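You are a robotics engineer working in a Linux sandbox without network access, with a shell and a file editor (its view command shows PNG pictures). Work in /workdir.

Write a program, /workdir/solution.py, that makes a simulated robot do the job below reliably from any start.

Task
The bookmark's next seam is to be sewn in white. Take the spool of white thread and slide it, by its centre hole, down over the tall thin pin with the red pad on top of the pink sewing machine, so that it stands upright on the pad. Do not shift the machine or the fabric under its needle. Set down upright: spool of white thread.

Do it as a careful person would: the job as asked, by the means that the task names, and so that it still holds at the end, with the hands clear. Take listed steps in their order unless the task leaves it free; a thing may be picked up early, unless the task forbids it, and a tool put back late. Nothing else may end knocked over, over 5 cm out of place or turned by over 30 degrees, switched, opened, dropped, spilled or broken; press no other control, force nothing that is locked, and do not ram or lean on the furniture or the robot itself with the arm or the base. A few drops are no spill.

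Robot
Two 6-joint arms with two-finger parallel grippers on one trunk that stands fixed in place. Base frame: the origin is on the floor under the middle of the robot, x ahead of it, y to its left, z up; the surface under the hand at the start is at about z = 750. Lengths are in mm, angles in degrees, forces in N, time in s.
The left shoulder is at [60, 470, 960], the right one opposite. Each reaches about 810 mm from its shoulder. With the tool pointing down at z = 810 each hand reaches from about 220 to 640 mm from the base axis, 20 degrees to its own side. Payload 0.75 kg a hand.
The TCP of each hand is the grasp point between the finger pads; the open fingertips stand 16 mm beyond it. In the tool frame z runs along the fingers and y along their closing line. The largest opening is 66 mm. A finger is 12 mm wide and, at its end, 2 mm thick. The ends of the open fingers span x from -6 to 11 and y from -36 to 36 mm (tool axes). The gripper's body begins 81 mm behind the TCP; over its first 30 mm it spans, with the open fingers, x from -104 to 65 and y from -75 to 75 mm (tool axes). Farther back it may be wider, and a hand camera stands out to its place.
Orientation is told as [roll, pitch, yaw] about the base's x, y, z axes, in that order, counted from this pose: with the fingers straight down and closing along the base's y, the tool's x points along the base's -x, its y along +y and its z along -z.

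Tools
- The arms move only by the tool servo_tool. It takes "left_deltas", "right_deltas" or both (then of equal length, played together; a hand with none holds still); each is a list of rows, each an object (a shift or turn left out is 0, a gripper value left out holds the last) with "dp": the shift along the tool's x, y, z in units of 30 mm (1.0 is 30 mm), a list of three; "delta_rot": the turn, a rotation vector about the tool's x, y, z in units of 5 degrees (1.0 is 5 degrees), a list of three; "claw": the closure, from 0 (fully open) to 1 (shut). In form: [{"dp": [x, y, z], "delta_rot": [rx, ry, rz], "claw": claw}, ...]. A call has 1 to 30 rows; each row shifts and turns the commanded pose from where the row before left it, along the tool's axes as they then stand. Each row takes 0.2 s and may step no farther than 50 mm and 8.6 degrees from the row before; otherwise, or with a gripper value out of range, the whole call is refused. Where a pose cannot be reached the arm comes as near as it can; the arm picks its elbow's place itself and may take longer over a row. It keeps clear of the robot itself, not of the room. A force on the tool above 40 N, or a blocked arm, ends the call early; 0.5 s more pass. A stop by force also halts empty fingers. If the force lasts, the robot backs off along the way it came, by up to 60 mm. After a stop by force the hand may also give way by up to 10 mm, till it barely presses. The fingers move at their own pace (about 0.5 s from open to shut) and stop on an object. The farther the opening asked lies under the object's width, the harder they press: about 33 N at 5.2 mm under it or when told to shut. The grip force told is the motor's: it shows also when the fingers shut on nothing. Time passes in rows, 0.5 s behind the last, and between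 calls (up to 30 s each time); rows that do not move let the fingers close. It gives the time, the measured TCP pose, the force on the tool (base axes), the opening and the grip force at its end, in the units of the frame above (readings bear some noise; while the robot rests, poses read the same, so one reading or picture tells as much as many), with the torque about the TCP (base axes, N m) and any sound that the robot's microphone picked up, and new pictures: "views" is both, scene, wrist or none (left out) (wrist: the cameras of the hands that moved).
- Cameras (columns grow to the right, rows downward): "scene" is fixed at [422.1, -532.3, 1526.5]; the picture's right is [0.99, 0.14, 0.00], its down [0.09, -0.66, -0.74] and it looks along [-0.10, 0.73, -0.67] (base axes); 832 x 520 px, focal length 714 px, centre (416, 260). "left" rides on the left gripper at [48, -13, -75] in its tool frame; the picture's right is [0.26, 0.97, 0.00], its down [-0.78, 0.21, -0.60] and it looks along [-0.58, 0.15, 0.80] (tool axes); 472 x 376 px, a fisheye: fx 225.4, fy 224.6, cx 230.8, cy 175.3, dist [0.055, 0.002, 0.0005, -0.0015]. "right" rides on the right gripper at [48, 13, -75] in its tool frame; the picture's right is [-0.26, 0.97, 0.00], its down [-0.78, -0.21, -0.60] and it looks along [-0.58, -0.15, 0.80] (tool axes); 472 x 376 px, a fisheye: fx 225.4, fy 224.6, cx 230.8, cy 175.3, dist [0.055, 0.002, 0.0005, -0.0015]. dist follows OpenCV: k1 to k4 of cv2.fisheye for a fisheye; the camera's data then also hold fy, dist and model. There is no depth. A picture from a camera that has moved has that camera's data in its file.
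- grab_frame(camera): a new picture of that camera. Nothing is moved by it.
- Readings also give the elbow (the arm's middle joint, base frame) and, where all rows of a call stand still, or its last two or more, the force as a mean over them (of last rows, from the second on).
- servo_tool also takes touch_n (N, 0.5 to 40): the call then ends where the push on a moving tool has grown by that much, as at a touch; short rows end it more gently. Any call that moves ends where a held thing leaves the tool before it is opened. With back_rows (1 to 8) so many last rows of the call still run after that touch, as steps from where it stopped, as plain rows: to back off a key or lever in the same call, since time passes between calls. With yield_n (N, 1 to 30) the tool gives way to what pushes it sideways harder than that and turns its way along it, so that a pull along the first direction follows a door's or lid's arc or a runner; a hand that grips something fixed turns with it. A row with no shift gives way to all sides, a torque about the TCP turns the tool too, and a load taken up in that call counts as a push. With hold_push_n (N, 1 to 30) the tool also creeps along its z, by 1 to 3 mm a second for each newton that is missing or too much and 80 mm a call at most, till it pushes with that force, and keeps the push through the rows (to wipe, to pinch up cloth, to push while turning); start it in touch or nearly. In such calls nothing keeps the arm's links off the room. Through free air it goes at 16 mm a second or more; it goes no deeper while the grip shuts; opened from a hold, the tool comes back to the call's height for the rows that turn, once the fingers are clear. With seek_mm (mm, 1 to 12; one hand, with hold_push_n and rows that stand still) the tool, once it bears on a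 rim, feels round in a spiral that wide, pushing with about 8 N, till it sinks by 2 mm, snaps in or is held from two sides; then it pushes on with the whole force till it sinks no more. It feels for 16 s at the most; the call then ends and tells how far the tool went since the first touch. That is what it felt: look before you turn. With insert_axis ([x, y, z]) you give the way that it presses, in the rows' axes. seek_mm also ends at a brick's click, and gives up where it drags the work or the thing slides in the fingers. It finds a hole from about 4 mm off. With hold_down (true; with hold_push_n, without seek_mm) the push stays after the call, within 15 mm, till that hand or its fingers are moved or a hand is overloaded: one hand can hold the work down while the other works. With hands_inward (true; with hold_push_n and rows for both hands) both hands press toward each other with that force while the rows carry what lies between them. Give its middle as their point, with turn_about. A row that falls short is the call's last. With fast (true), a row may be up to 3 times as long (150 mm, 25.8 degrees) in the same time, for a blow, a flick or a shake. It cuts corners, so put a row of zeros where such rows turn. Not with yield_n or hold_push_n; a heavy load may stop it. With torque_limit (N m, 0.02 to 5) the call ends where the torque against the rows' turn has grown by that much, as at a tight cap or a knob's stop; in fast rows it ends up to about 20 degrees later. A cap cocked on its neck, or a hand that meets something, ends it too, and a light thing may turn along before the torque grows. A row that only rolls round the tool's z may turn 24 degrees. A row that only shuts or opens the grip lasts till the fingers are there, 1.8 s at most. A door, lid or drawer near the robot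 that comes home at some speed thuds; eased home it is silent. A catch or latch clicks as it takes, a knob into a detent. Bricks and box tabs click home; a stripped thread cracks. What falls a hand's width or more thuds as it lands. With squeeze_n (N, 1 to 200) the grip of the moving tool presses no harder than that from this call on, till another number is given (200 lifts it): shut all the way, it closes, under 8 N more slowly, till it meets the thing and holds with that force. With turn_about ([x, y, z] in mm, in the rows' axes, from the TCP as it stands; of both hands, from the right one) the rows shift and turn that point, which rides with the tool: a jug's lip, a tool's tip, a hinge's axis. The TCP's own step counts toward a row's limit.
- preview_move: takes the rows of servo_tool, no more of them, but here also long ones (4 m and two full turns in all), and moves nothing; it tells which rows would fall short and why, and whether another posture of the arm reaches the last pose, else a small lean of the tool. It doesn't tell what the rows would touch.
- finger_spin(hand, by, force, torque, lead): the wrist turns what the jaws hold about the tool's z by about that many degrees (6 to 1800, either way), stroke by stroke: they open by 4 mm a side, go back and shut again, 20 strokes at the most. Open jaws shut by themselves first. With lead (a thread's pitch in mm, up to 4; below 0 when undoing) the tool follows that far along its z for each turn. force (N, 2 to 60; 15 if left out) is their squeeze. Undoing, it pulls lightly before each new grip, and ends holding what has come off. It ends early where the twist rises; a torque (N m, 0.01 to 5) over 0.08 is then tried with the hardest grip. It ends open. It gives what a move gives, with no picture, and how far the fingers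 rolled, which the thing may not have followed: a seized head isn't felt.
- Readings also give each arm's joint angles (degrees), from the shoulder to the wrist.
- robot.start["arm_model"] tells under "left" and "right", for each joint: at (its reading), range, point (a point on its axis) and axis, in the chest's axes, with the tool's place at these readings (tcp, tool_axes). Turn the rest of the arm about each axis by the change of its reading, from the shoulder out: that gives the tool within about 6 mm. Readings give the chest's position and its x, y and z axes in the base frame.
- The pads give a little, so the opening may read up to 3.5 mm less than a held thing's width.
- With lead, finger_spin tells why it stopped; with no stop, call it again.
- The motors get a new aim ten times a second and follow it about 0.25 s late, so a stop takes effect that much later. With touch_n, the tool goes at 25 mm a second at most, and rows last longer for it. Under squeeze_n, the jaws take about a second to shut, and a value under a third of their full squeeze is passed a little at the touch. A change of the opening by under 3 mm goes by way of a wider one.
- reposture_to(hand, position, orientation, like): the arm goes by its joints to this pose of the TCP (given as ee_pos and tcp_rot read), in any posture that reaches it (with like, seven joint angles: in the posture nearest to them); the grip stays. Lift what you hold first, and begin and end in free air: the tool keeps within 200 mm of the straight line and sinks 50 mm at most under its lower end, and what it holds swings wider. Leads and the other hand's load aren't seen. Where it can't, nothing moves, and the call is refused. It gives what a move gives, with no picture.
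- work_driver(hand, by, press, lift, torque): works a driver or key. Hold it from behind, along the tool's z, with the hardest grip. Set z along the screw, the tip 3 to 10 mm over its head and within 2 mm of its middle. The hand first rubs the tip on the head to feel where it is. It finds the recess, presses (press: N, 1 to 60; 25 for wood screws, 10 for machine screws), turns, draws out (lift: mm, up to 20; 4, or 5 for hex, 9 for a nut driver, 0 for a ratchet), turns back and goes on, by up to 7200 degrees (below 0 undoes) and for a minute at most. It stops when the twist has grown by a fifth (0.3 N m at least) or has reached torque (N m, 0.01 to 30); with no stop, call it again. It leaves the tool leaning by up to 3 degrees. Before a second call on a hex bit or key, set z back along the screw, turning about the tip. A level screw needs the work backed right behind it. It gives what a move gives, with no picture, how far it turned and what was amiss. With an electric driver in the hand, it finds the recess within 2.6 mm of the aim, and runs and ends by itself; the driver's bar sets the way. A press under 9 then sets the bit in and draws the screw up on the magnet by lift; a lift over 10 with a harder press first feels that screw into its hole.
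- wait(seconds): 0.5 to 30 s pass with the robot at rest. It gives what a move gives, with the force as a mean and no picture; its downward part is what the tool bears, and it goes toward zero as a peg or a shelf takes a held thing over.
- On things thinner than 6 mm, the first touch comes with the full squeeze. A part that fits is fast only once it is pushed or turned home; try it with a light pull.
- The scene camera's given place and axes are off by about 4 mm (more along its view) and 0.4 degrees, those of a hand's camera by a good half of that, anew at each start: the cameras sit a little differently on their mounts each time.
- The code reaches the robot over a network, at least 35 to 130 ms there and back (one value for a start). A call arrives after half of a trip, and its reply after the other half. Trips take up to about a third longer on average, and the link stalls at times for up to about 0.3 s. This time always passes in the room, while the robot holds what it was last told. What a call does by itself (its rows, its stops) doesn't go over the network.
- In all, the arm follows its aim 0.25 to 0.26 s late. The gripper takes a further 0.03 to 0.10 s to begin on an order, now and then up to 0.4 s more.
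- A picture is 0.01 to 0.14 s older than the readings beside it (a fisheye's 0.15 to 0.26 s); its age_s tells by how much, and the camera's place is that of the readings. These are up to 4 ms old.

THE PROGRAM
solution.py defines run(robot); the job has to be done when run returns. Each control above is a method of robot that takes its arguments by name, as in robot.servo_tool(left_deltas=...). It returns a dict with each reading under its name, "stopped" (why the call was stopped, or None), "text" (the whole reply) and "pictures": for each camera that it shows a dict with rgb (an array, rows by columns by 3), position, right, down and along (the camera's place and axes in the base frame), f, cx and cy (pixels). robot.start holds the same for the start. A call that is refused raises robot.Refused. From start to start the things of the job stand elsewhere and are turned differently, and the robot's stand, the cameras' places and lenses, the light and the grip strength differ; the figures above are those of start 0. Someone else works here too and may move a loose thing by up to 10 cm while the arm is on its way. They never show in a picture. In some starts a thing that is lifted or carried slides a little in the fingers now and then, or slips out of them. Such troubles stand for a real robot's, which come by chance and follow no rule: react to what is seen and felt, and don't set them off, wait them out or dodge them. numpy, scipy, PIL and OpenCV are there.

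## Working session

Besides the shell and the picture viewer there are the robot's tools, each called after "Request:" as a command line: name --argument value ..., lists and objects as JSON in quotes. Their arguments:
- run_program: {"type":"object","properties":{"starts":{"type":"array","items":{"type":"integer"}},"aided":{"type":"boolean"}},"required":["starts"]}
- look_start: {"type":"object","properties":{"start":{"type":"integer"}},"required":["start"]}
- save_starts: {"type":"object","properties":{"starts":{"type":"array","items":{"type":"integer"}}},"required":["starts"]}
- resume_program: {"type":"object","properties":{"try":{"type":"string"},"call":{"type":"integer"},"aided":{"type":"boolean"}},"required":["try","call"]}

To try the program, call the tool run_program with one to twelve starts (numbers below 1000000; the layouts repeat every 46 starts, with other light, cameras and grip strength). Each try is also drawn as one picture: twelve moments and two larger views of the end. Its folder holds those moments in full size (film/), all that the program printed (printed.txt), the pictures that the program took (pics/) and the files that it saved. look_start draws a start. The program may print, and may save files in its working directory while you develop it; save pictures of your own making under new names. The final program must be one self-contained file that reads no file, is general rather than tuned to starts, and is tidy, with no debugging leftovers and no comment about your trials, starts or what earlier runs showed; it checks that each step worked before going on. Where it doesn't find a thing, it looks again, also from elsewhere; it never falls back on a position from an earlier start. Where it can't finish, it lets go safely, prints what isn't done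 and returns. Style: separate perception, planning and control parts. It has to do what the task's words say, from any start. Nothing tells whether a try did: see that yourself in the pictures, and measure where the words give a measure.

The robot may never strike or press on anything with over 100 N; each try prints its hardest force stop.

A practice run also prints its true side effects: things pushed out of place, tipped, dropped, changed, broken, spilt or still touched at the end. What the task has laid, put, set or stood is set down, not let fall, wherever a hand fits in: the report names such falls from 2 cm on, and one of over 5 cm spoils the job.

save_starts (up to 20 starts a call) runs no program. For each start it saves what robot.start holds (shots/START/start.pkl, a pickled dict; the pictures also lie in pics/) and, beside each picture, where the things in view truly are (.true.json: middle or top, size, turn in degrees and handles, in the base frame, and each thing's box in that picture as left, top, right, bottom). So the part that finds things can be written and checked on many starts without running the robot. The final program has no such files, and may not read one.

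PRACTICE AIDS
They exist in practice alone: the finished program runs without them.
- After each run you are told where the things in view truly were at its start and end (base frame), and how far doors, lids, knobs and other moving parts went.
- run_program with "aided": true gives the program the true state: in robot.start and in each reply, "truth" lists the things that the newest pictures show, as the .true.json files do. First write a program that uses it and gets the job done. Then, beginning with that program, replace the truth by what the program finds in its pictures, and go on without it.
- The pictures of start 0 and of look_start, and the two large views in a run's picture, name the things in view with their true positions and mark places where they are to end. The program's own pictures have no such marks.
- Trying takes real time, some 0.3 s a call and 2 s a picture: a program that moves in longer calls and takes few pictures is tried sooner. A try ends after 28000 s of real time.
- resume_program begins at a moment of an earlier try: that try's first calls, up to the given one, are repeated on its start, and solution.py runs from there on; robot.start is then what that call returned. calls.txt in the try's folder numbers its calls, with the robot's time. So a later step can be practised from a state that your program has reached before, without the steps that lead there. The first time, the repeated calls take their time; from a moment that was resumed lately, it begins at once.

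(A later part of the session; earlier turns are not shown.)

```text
start 494: the program ran to its end; ended at 108 s after 102 calls; force stops 0; side effects: none; picture: runs/022_start494/film.png
truly, at the start (base frame, mm): spool of white thread middle [280.0, -24.0, 771.0], turned 163.0 degrees; spool pin top [522.0, 60.0, 969.0], turned -90.0 degrees; thread tension knob middle [466.0, 100.0, 924.0], turned to 135.0 degrees (shut 0.0, open 270.0); spindle cap middle [467.0, 51.0, 925.0], turned -90.0 degrees; top thread bobbin middle [475.0, 51.0, 924.0], turned -90.0 degrees; bobbin winder spindle middle [522.0, 18.0, 974.0], turned to -0.0 degrees (shut 0.0, open 360.0); handwheel middle [516.0, -43.0, 908.0], turned to -0.0 degrees (shut 0.0, open 360.0); start and stop button middle [471.0, 0.0, 854.0], slid to -0.0 (shut 0.0, open 2.0); bobbin cover middle [485.0, 130.0, 802.0], slid to 0.0 (shut 0.0, open 34.0); sewing machine middle [514.0, 79.0, 879.0], turned -90.0 degrees; presser foot middle [525.0, 129.0, 820.0], slid to 0.5 (shut 0.0, open 7.0); dotted fabric piece middle [511.0, 164.0, 802.0], its own corners [[467.0, 205.0, 795.0], [467.0, 123.0, 804.0], [555.0, 123.0, 804.0], [555.0, 204.0, 790.0]], 96% lying open; lint brush middle [441.0, -116.0, 754.0], turned -82.0 degrees
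truly, at the end (base frame, mm): spool of white thread middle [522.0, 60.0, 990.0], turned -134.0 degrees; spool pin top [522.0, 60.0, 969.0], turned -90.0 degrees; thread take-up lever middle [488.0, 117.0, 942.0], turned to 0.1 degrees (shut 0.0, open 60.0); thread tension knob middle [466.0, 100.0, 924.0], turned to 135.0 degrees (shut 0.0, open 270.0); spindle cap middle [467.0, 51.0, 925.0], turned -90.0 degrees; top thread bobbin middle [475.0, 51.0, 924.0], turned -90.0 degrees; checked cotton middle [545.0, -425.0, 764.0], its own corners [[462.0, -322.0, 768.0], [459.0, -516.0, 763.0], [616.0, -523.0, 763.0], [619.0, -329.0, 764.0]], 100% lying open; wool pressing mat middle [540.0, -420.0, 756.0], turned -90.0 degrees; dotted fabric piece middle [511.0, 164.0, 802.0], its own corners [[467.0, 205.0, 794.0], [467.0, 123.0, 804.0], [555.0, 123.0, 804.0], [554.0, 204.0, 790.0]], 98% lying open; floral fabric piece middle [512.0, 165.0, 800.0], its own corners [[468.0, 204.0, 788.0], [468.0, 124.0, 803.0], [556.0, 124.0, 803.0], [556.0, 204.0, 788.0]], 98% lying open; bobbin winder spindle middle [522.0, 18.0, 974.0], turned to 0.0 degrees (shut 0.0, open 360.0); bobbin cover middle [484.0, 130.0, 802.0], slid to 0.0 (shut 0.0, open 34.0); handwheel middle [516.0, -43.0, 908.0], turned to 0.0 degrees (shut 0.0, open 360.0); presser foot middle [525.0, 129.0, 820.0], slid to 0.5 (shut 0.0, open 7.0); sewing light button middle [485.0, 8.0, 930.0], slid to -0.0 (shut 0.0, open 2.0)
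truly, parts that move: thread tension knob turns from 0 (shut) to 270 (open) degrees: 135 at the start, 135 to 135 on the way, 135 at the end; bobbin winder spindle turns from 0 (shut) to 360 (open) degrees: -0 at the start, -0 to -0 on the way, 0 at the end; handwheel turns from 0 (shut) to 360 (open) degrees: -0 at the start, -0 to -0 on the way, 0 at the end; start and stop button slides from 0 (shut) to 2 (open) mm: -0 at the start, -0 to -0 on the way, -0 at the end; bobbin cover slides from 0 (shut) to 34 (open) mm: 0 at the start, 0 to 0 on the way, 0 at the end; presser foot slides from 0 (shut) to 7 (open) mm: 0.5 at the start, 0.5 to 0.7 on the way, 0.5 at the end; thread take-up lever turns from 0 (shut) to 60 (open) degrees: 0 at the start, 0 to 0.4 on the way, 0.1 at the end; sewing light button slides from 0 (shut) to 2 (open) mm: -0 at the start, -0 to -0 on the way, -0 at the end
Done: the spool of white thread stands on the pad, over the pin.

start 497: the program ran to its end; ended at 109 s after 103 calls; force stops 0; side effects: none; picture: runs/022_start497/film.png
truly, at the start (base frame, mm): spool of white thread middle [246.0, 0.0, 771.0], turned 129.0 degrees; spool pin top [572.0, 60.0, 969.0], turned -90.0 degrees; thread tension knob middle [516.0, 100.0, 924.0], turned to 135.0 degrees (shut 0.0, open 270.0); spindle cap middle [517.0, 51.0, 925.0], turned -90.0 degrees; top thread bobbin middle [525.0, 51.0, 924.0], turned -90.0 degrees; bobbin winder spindle middle [572.0, 18.0, 974.0], turned to -0.0 degrees (shut 0.0, open 360.0); handwheel middle [566.0, -43.0, 908.0], turned to -0.0 degrees (shut 0.0, open 360.0); start and stop button middle [521.0, 0.0, 854.0], slid to -0.0 (shut 0.0, open 2.0); bobbin cover middle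 [534.0, 130.0, 802.0], slid to 0.0 (shut 0.0, open 34.0); sewing machine middle [564.0, 79.0, 879.0], turned -90.0 degrees; presser foot middle [575.0, 129.0, 820.0], slid to 0.5 (shut 0.0, open 7.0); dotted fabric piece middle [561.0, 164.0, 802.0], its own corners [[517.0, 205.0, 795.0], [517.0, 123.0, 804.0], [605.0, 123.0, 804.0], [604.0, 204.0, 790.0]], 96% lying open; lint brush middle [491.0, -116.0, 754.0], turned -82.0 degrees
truly, at the end (base frame, mm): spool of white thread middle [574.0, 60.0, 990.0], turned -140.0 degrees; spool pin top [573.0, 60.0, 969.0], turned -91.0 degrees; thread take-up lever middle [540.0, 118.0, 942.0], turned to 0.2 degrees (shut 0.0, open 60.0); thread tension knob middle [518.0, 101.0, 924.0], turned to 135.0 degrees (shut 0.0, open 270.0); spindle cap middle [518.0, 52.0, 925.0], turned -91.0 degrees; top thread bobbin middle [526.0, 52.0, 924.0], turned -91.0 degrees; needle bar middle [572.0, 129.0, 854.0], slid to 0.1 (shut 0.0, open 15.0)
truly, parts that move: thread tension knob turns from 0 (shut) to 270 (open) degrees: 135 at the start, 135 to 135 on the way, 135 at the end; bobbin winder spindle turns from 0 (shut) to 360 (open) degrees: -0 at the start, -0 to -0 on the way, -0 at the end; handwheel turns from 0 (shut) to 360 (open) degrees: -0 at the start, -0 to -0 on the way, -0 at the end; start and stop button slides from 0 (shut) to 2 (open) mm: -0 at the start, -0 to -0 on the way, -0 at the end; bobbin cover slides from 0 (shut) to 34 (open) mm: 0 at the start, 0 to 0 on the way, 0 at the end; presser foot slides from 0 (shut) to 7 (open) mm: 0.5 at the start, 0.5 to 0.6 on the way, 0.5 at the end; thread take-up lever turns from 0 (shut) to 60 (open) degrees: 0 at the start, 0 to 0.4 on the way, 0.2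 at the end; sewing light button slides from 0 (shut) to 2 (open) mm: -0 at the start, -0 to -0 on the way, -0 at the end
Done: the spool of white thread stands on the pad, over the pin.

start 498: the program ran to its end; ended at 230 s after 217 calls; force stops 0; side effects: none; picture: runs/022_start498/film.png
truly, at the start (base frame, mm): spool of white thread middle [235.0, -106.0, 771.0], turned -48.0 degrees; spool pin top [472.0, 110.0, 969.0], turned -90.0 degrees; spindle cap middle [417.0, 101.0, 925.0], turned -90.0 degrees; thread tension knob middle [416.0, 150.0, 924.0], turned to 135.0 degrees (shut 0.0, open 270.0); top thread bobbin middle [425.0, 101.0, 924.0], turned -90.0 degrees; sewing light button middle [435.0, 58.0, 930.0], slid to -0.0 (shut 0.0, open 2.0); bobbin winder spindle middle [472.0, 68.0, 974.0], turned to -0.0 degrees (shut 0.0, open 360.0); handwheel middle [466.0, 7.0, 908.0], turned to -0.0 degrees (shut 0.0, open 360.0); start and stop button middle [421.0, 50.0, 854.0], slid to -0.0 (shut 0.0, open 2.0); sewing machine middle [464.0, 129.0, 879.0], turned -90.0 degrees; bobbin cover middle [435.0, 180.0, 802.0], slid to 0.0 (shut 0.0, open 34.0); presser foot middle [475.0, 179.0, 820.0], slid to 0.5 (shut 0.0, open 7.0); dotted fabric piece middle [461.0, 214.0, 802.0], its own corners [[417.0, 255.0, 795.0], [417.0, 173.0, 804.0], [505.0, 173.0, 804.0], [505.0, 254.0, 790.0]], 96% lying open; lint brush middle [391.0, -66.0, 754.0], turned -82.0 degrees
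truly, at the end (base frame, mm): spool of white thread middle [473.0, 110.0, 990.0], turned -167.0 degrees; spool pin top [472.0, 110.0, 969.0], turned -90.0 degrees; thread take-up lever middle [438.0, 167.0, 941.0], turned to 0.3 degrees (shut 0.0, open 60.0); thread tension knob middle [416.0, 150.0, 924.0], turned to 135.0 degrees (shut 0.0, open 270.0); spindle cap middle [417.0, 101.0, 925.0], turned -90.0 degrees; top thread bobbin middle [425.0, 101.0, 924.0], turned -90.0 degrees; needle bar middle [470.0, 179.0, 854.0], slid to 0.3 (shut 0.0, open 15.0); bobbin winder spindle middle [472.0, 68.0, 974.0], turned to -0.0 degrees (shut 0.0, open 360.0); sewing light button middle [435.0, 58.0, 930.0], slid to -0.0 (shut 0.0, open 2.0); dotted fabric piece middle [461.0, 214.0, 802.0], its own corners [[417.0, 255.0, 795.0], [417.0, 173.0, 804.0], [505.0, 173.0, 804.0], [505.0, 254.0, 790.0]], 97% lying open; floral fabric piece middle [462.0, 215.0, 800.0], its own corners [[418.0, 254.0, 788.0], [418.0, 174.0, 803.0], [506.0, 174.0, 803.0], [506.0, 254.0, 788.0]], 98% lying open; presser foot middle [475.0, 179.0, 820.0], slid to 0.5 (shut 0.0, open 7.0); bobbin cover middle [435.0, 180.0, 802.0], slid to 0.0 (shut 0.0, open 34.0); checked cotton middle [495.0, -375.0, 764.0], its own corners [[412.0, -272.0, 768.0], [409.0, -466.0, 763.0], [566.0, -473.0, 763.0], [569.0, -279.0, 764.0]], 100% lying open; wool pressing mat middle [490.0, -370.0, 756.0], turned -90.0 degrees; speed switch middle [428.0, 49.0, 905.0], slid to 0.0 (shut 0.0, open 10.0)
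truly, parts that move: thread tension knob turns from 0 (shut) to 270 (open) degrees: 135 at the start, 135 to 135 on the way, 135 at the end; sewing light button slides from 0 (shut) to 2 (open) mm: -0 at the start, -0 to -0 on the way, -0 at the end; bobbin winder spindle turns from 0 (shut) to 360 (open) degrees: -0 at the start, -0 to -0 on the way, -0 at the end; handwheel turns from 0 (shut) to 360 (open) degrees: -0 at the start, -0 to -0 on the way, -0 at the end; start and stop button slides from 0 (shut) to 2 (open) mm: -0 at the start, -0 to -0 on the way, -0 at the end; bobbin cover slides from 0 (shut) to 34 (open) mm: 0 at the start, 0 to 0 on the way, 0 at the end; presser foot slides from 0 (shut) to 7 (open) mm: 0.5 at the start, 0.5 to 0.5 on the way, 0.5 at the end; needle bar slides from 0 (shut) to 15 (open) mm: 0.1 at the start, 0.1 to 0.3 on the way, 0.3 at the end
Trying again: the spool is no longer where it was
Done: the spool of white thread stands on the pad, over the pin.

start 499: the program ran to its end; ended at 120 s after 91 calls; force stops 0; side effects: none; picture: runs/022_start499/film.png
truly, at the start (base frame, mm): spool of white thread middle [379.0, -168.0, 771.0], turned -37.0 degrees; spool pin top [572.0, 10.0, 969.0], turned -90.0 degrees; thread tension knob middle [516.0, 50.0, 924.0], turned to 135.0 degrees (shut 0.0, open 270.0); spindle cap middle [517.0, 1.0, 925.0], turned -90.0 degrees; handwheel middle [566.0, -93.0, 908.0], turned to -0.0 degrees (shut 0.0, open 360.0); top thread bobbin middle [525.0, 1.0, 924.0], turned -90.0 degrees; bobbin winder spindle middle [572.0, -32.0, 974.0], turned to -0.0 degrees (shut 0.0, open 360.0); lint brush middle [491.0, -166.0, 754.0], turned -82.0 degrees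; bobbin cover middle [535.0, 80.0, 802.0], slid to 0.0 (shut 0.0, open 34.0); sewing machine middle [564.0, 29.0, 879.0], turned -90.0 degrees; presser foot lever middle [608.0, 77.0, 859.0], turned to -0.0 degrees (shut 0.0, open 75.0); presser foot middle [575.0, 79.0, 820.0], slid to 0.5 (shut 0.0, open 7.0); dotted fabric piece middle [561.0, 114.0, 802.0], its own corners [[517.0, 155.0, 795.0], [517.0, 73.0, 804.0], [605.0, 73.0, 804.0], [605.0, 154.0, 790.0]], 96% lying open; floral fabric piece middle [562.0, 115.0, 800.0], its own corners [[518.0, 154.0, 788.0], [518.0, 74.0, 803.0], [606.0, 74.0, 803.0], [606.0, 154.0, 789.0]], 98% lying open
truly, at the end (base frame, mm): spool of white thread middle [572.0, 10.0, 990.0], turned -16.0 degrees; spool pin top [572.0, 10.0, 969.0], turned -90.0 degrees; thread take-up lever middle [538.0, 67.0, 941.0], turned to 0.3 degrees (shut 0.0, open 60.0); thread tension knob middle [516.0, 50.0, 924.0], turned to 135.0 degrees (shut 0.0, open 270.0); handwheel middle [566.0, -93.0, 908.0], turned to 0.0 degrees (shut 0.0, open 360.0); sewing light button middle [535.0, -42.0, 930.0], slid to -0.0 (shut 0.0, open 2.0); speed switch middle [528.0, -51.0, 905.0], slid to 0.0 (shut 0.0, open 10.0); bobbin winder spindle middle [572.0, -32.0, 974.0], turned to 0.0 degrees (shut 0.0, open 360.0)
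truly, parts that move: thread tension knob turns from 0 (shut) to 270 (open) degrees: 135 at the start, 135 to 135 on the way, 135 at the end; handwheel turns from 0 (shut) to 360 (open) degrees: -0 at the start, -0 to -0 on the way, 0 at the end; bobbin winder spindle turns from 0 (shut) to 360 (open) degrees: -0 at the start, -0 to -0 on the way, 0 at the end; bobbin cover slides from 0 (shut) to 34 (open) mm: 0 at the start, 0 to 0 on the way, 0 at the end; presser foot lever turns from 0 (shut) to 75 (open) degrees: -0 at the start, -0 to -0 on the way, -0 at the end; presser foot slides from 0 (shut) to 7 (open) mm: 0.5 at the start, 0.5 to 0.5 on the way, 0.5 at the end; start and stop button slides from 0 (shut) to 2 (open) mm: -0 at the start, -0 to -0 on the way, -0 at the end; speed switch slides from 0 (shut) to 10 (open) mm: 0 at the start, 0 to 0 on the way, 0 at the end
Done: the spool of white thread stands on the pad, over the pin.

start 500: the program ran to its end; ended at 113 s after 101 calls; force stops 0; side effects: none; picture: runs/022_start500/film.png
truly, at the start (base frame, mm): spool of white thread middle [341.0, -30.0, 771.0], turned 17.0 degrees; spool pin top [522.0, 110.0, 969.0], turned -90.0 degrees; spindle cap middle [467.0, 101.0, 925.0], turned -90.0 degrees; thread tension knob middle [466.0, 150.0, 924.0], turned to 135.0 degrees (shut 0.0, open 270.0); top thread bobbin middle [475.0, 101.0, 924.0], turned -90.0 degrees; sewing light button middle [485.0, 58.0, 930.0], slid to -0.0 (shut 0.0, open 2.0); bobbin winder spindle middle [522.0, 68.0, 974.0], turned to -0.0 degrees (shut 0.0, open 360.0); speed switch middle [478.0, 49.0, 905.0], slid to 0.0 (shut 0.0, open 10.0); start and stop button middle [471.0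, 50.0, 854.0], slid to -0.0 (shut 0.0, open 2.0); handwheel middle [516.0, 7.0, 908.0], turned to -0.0 degrees (shut 0.0, open 360.0); sewing machine middle [514.0, 129.0, 879.0], turned -90.0 degrees; bobbin cover middle [485.0, 180.0, 802.0], slid to 0.0 (shut 0.0, open 34.0); presser foot middle [525.0, 179.0, 820.0], slid to 0.5 (shut 0.0, open 7.0); lint brush middle [441.0, -66.0, 754.0], turned -82.0 degrees; dotted fabric piece middle [511.0, 214.0, 802.0], its own corners [[467.0, 255.0, 795.0], [467.0, 173.0, 804.0], [555.0, 173.0, 804.0], [555.0, 254.0, 790.0]], 96% lying open
truly, at the end (base frame, mm): spool of white thread middle [523.0, 110.0, 990.0], turned 41.0 degrees; spool pin top [522.0, 110.0, 969.0], turned -90.0 degrees; thread take-up lever middle [488.0, 167.0, 941.0], turned to 0.4 degrees (shut 0.0, open 60.0); thread tension knob middle [466.0, 150.0, 924.0], turned to 135.0 degrees (shut 0.0, open 270.0); spindle cap middle [467.0, 101.0, 925.0], turned -90.0 degrees; top thread bobbin middle [475.0, 101.0, 924.0], turned -90.0 degrees; bobbin winder spindle middle [522.0, 68.0, 974.0], turned to -0.0 degrees (shut 0.0, open 360.0); sewing light button middle [485.0, 58.0, 930.0], slid to -0.0 (shut 0.0, open 2.0); dotted fabric piece middle [511.0, 214.0, 802.0], its own corners [[467.0, 255.0, 795.0], [467.0, 173.0, 804.0], [555.0, 173.0, 804.0], [554.0, 254.0, 790.0]], 97% lying open; bobbin cover middle [485.0, 180.0, 802.0], slid to 0.0 (shut 0.0, open 34.0); floral fabric piece middle [512.0, 215.0, 800.0], its own corners [[468.0, 254.0, 788.0], [468.0, 174.0, 803.0], [556.0, 174.0, 803.0], [556.0, 254.0, 788.0]], 98% lying open; speed switch middle [478.0, 49.0, 905.0], slid to 0.0 (shut 0.0, open 10.0); checked cotton middle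 [545.0, -375.0, 764.0], its own corners [[462.0, -272.0, 768.0], [459.0, -466.0, 763.0], [616.0, -473.0, 763.0], [619.0, -279.0, 764.0]], 100% lying open; wool pressing mat middle [540.0, -370.0, 756.0], turned -90.0 degrees; sewing machine middle [514.0, 129.0, 879.0], turned -90.0 degrees; start and stop button middle [471.0, 50.0, 854.0], slid to -0.0 (shut 0.0, open 2.0)
truly, parts that move: thread tension knob turns from 0 (shut) to 270 (open) degrees: 135 at the start, 135 to 135 on the way, 135 at the end; sewing light button slides from 0 (shut) to 2 (open) mm: -0 at the start, -0 to -0 on the way, -0 at the end; bobbin winder spindle turns from 0 (shut) to 360 (open) degrees: -0 at the start, -0 to -0 on the way, -0 at the end; speed switch slides from 0 (shut) to 10 (open) mm: 0 at the start, 0 to 0 on the way, 0 at the end; start and stop button slides from 0 (shut) to 2 (open) mm: -0 at the start, -0 to -0 on the way, -0 at the end; handwheel turns from 0 (shut) to 360 (open) degrees: -0 at the start, -0 to -0 on the way, -0 at the end; bobbin cover slides from 0 (shut) to 34 (open) mm: 0 at the start, 0 to 0 on the way, 0 at the end; presser foot slides from 0 (shut) to 7 (open) mm: 0.5 at the start, 0.5 to 0.5 on the way, 0.5 at the end
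Done: the spool of white thread stands on the pad, over the pin.

start 501: the program ran to its end; ended at 99 s after 93 calls; force stops 0; side effects: none; picture: runs/022_start501/film.png
truly, at the start (base frame, mm): spool of white thread middle [249.0, 23.0, 771.0], turned -118.0 degrees; spool pin top [522.0, 60.0, 969.0], turned -90.0 degrees; thread tension knob middle [466.0, 100.0, 924.0], turned to 135.0 degrees (shut 0.0, open 270.0); spindle cap middle [467.0, 51.0, 925.0], turned -90.0 degrees; top thread bobbin middle [475.0, 51.0, 924.0], turned -90.0 degrees; sewing light button middle [485.0, 8.0, 930.0], slid to -0.0 (shut 0.0, open 2.0); bobbin winder spindle middle [522.0, 18.0, 974.0], turned to -0.0 degrees (shut 0.0, open 360.0); handwheel middle [516.0, -43.0, 908.0], turned to -0.0 degrees (shut 0.0, open 360.0); start and stop button middle [471.0, 0.0, 854.0], slid to -0.0 (shut 0.0, open 2.0); bobbin cover middle [485.0, 130.0, 802.0], slid to 0.0 (shut 0.0, open 34.0); presser foot lever middle [558.0, 127.0, 859.0], turned to -0.0 degrees (shut 0.0, open 75.0); sewing machine middle [514.0, 79.0, 879.0], turned -90.0 degrees; presser foot middle [525.0, 129.0, 820.0], slid to 0.5 (shut 0.0, open 7.0); dotted fabric piece middle [511.0, 164.0, 802.0], its own corners [[467.0, 205.0, 795.0], [467.0, 123.0, 804.0], [555.0, 123.0, 804.0], [555.0, 204.0, 790.0]], 96% lying open; floral fabric piece middle [512.0, 165.0, 800.0], its own corners [[468.0, 204.0, 788.0], [468.0, 124.0, 803.0], [556.0, 124.0, 803.0], [556.0, 204.0, 789.0]], 98% lying open; lint brush middle [441.0, -116.0, 754.0], turned -82.0 degrees
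truly, at the end (base frame, mm): spool of white thread middle [523.0, 60.0, 990.0], turned -42.0 degrees; spool pin top [522.0, 60.0, 969.0], turned -90.0 degrees; thread take-up lever middle [488.0, 117.0, 941.0], turned to 0.3 degrees (shut 0.0, open 60.0); thread tension knob middle [466.0, 100.0, 924.0], turned to 135.0 degrees (shut 0.0, open 270.0); spindle cap middle [467.0, 51.0, 925.0], turned -90.0 degrees; top thread bobbin middle [475.0, 51.0, 924.0], turned -90.0 degrees; checked cotton middle [545.0, -425.0, 764.0], its own corners [[462.0, -322.0, 768.0], [459.0, -516.0, 763.0], [616.0, -523.0, 763.0], [619.0, -329.0, 764.0]], 100% lying open; wool pressing mat middle [540.0, -420.0, 756.0], turned -90.0 degrees; dotted fabric piece middle [511.0, 164.0, 802.0], its own corners [[467.0, 205.0, 795.0], [467.0, 123.0, 804.0], [555.0, 123.0, 804.0], [555.0, 204.0, 790.0]], 96% lying open; floral fabric piece middle [512.0, 165.0, 800.0], its own corners [[468.0, 204.0, 788.0], [468.0, 124.0, 803.0], [556.0, 124.0, 803.0], [556.0, 204.0, 788.0]], 98% lying open; presser foot lever middle [558.0, 127.0, 859.0], turned to -0.0 degrees (shut 0.0, open 75.0); bobbin winder spindle middle [522.0, 18.0, 974.0], turned to 0.0 degrees (shut 0.0, open 360.0); handwheel middle [516.0, -43.0, 908.0], turned to 0.0 degrees (shut 0.0, open 360.0); bobbin cover middle [485.0, 130.0, 802.0], slid to 0.0 (shut 0.0, open 34.0); presser foot middle [525.0, 129.0, 820.0], slid to 0.5 (shut 0.0, open 7.0); sewing light button middle [485.0, 8.0, 930.0], slid to -0.0 (shut 0.0, open 2.0)
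truly, parts that move: thread tension knob turns from 0 (shut) to 270 (open) degrees: 135 at the start, 135 to 135 on the way, 135 at the end; sewing light button slides from 0 (shut) to 2 (open) mm: -0 at the start, -0 to -0 on the way, -0 at the end; bobbin winder spindle turns from 0 (shut) to 360 (open) degrees: -0 at the start, -0 to -0 on the way, 0 at the end; handwheel turns from 0 (shut) to 360 (open) degrees: -0 at the start, -0 to -0 on the way, 0 at the end; start and stop button slides from 0 (shut) to 2 (open) mm: -0 at the start, -0 to -0 on the way, -0 at the end; bobbin cover slides from 0 (shut) to 34 (open) mm: 0 at the start, 0 to 0 on the way, 0 at the end; presser foot lever turns from 0 (shut) to 75 (open) degrees: -0 at the start, -0 to -0 on the way, -0 at the end; presser foot slides from 0 (shut) to 7 (open) mm: 0.5 at the start, 0.5 to 0.5 on the way, 0.5 at the end
Done: the spool of white thread stands on the pad, over the pin.
```

```bash
cd /workdir; ls; cat build.sh; ./build.sh final; wc solution.py; python -m py_compile solution.py; python -m pyflakes solution.py; grep -n "DBG\|note(" solution.py | head
```

```text
__pycache__
build.sh
dev
old
pics
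runs
shots
solution.py
src
start0
view
#!/bin/bash
# build.sh dev|final
cd /workdir
if [ "$1" = final ]; then cat src/*.py | grep -v '#DBG' > solution.py; else cat src/*.py dev/tail.py > solution.py; fi
python -m pyflakes solution.py 2>/dev/null || python -m py_compile solution.py
 1767  9441 80288 solution.py
python3.13: No module named pyflakes
```

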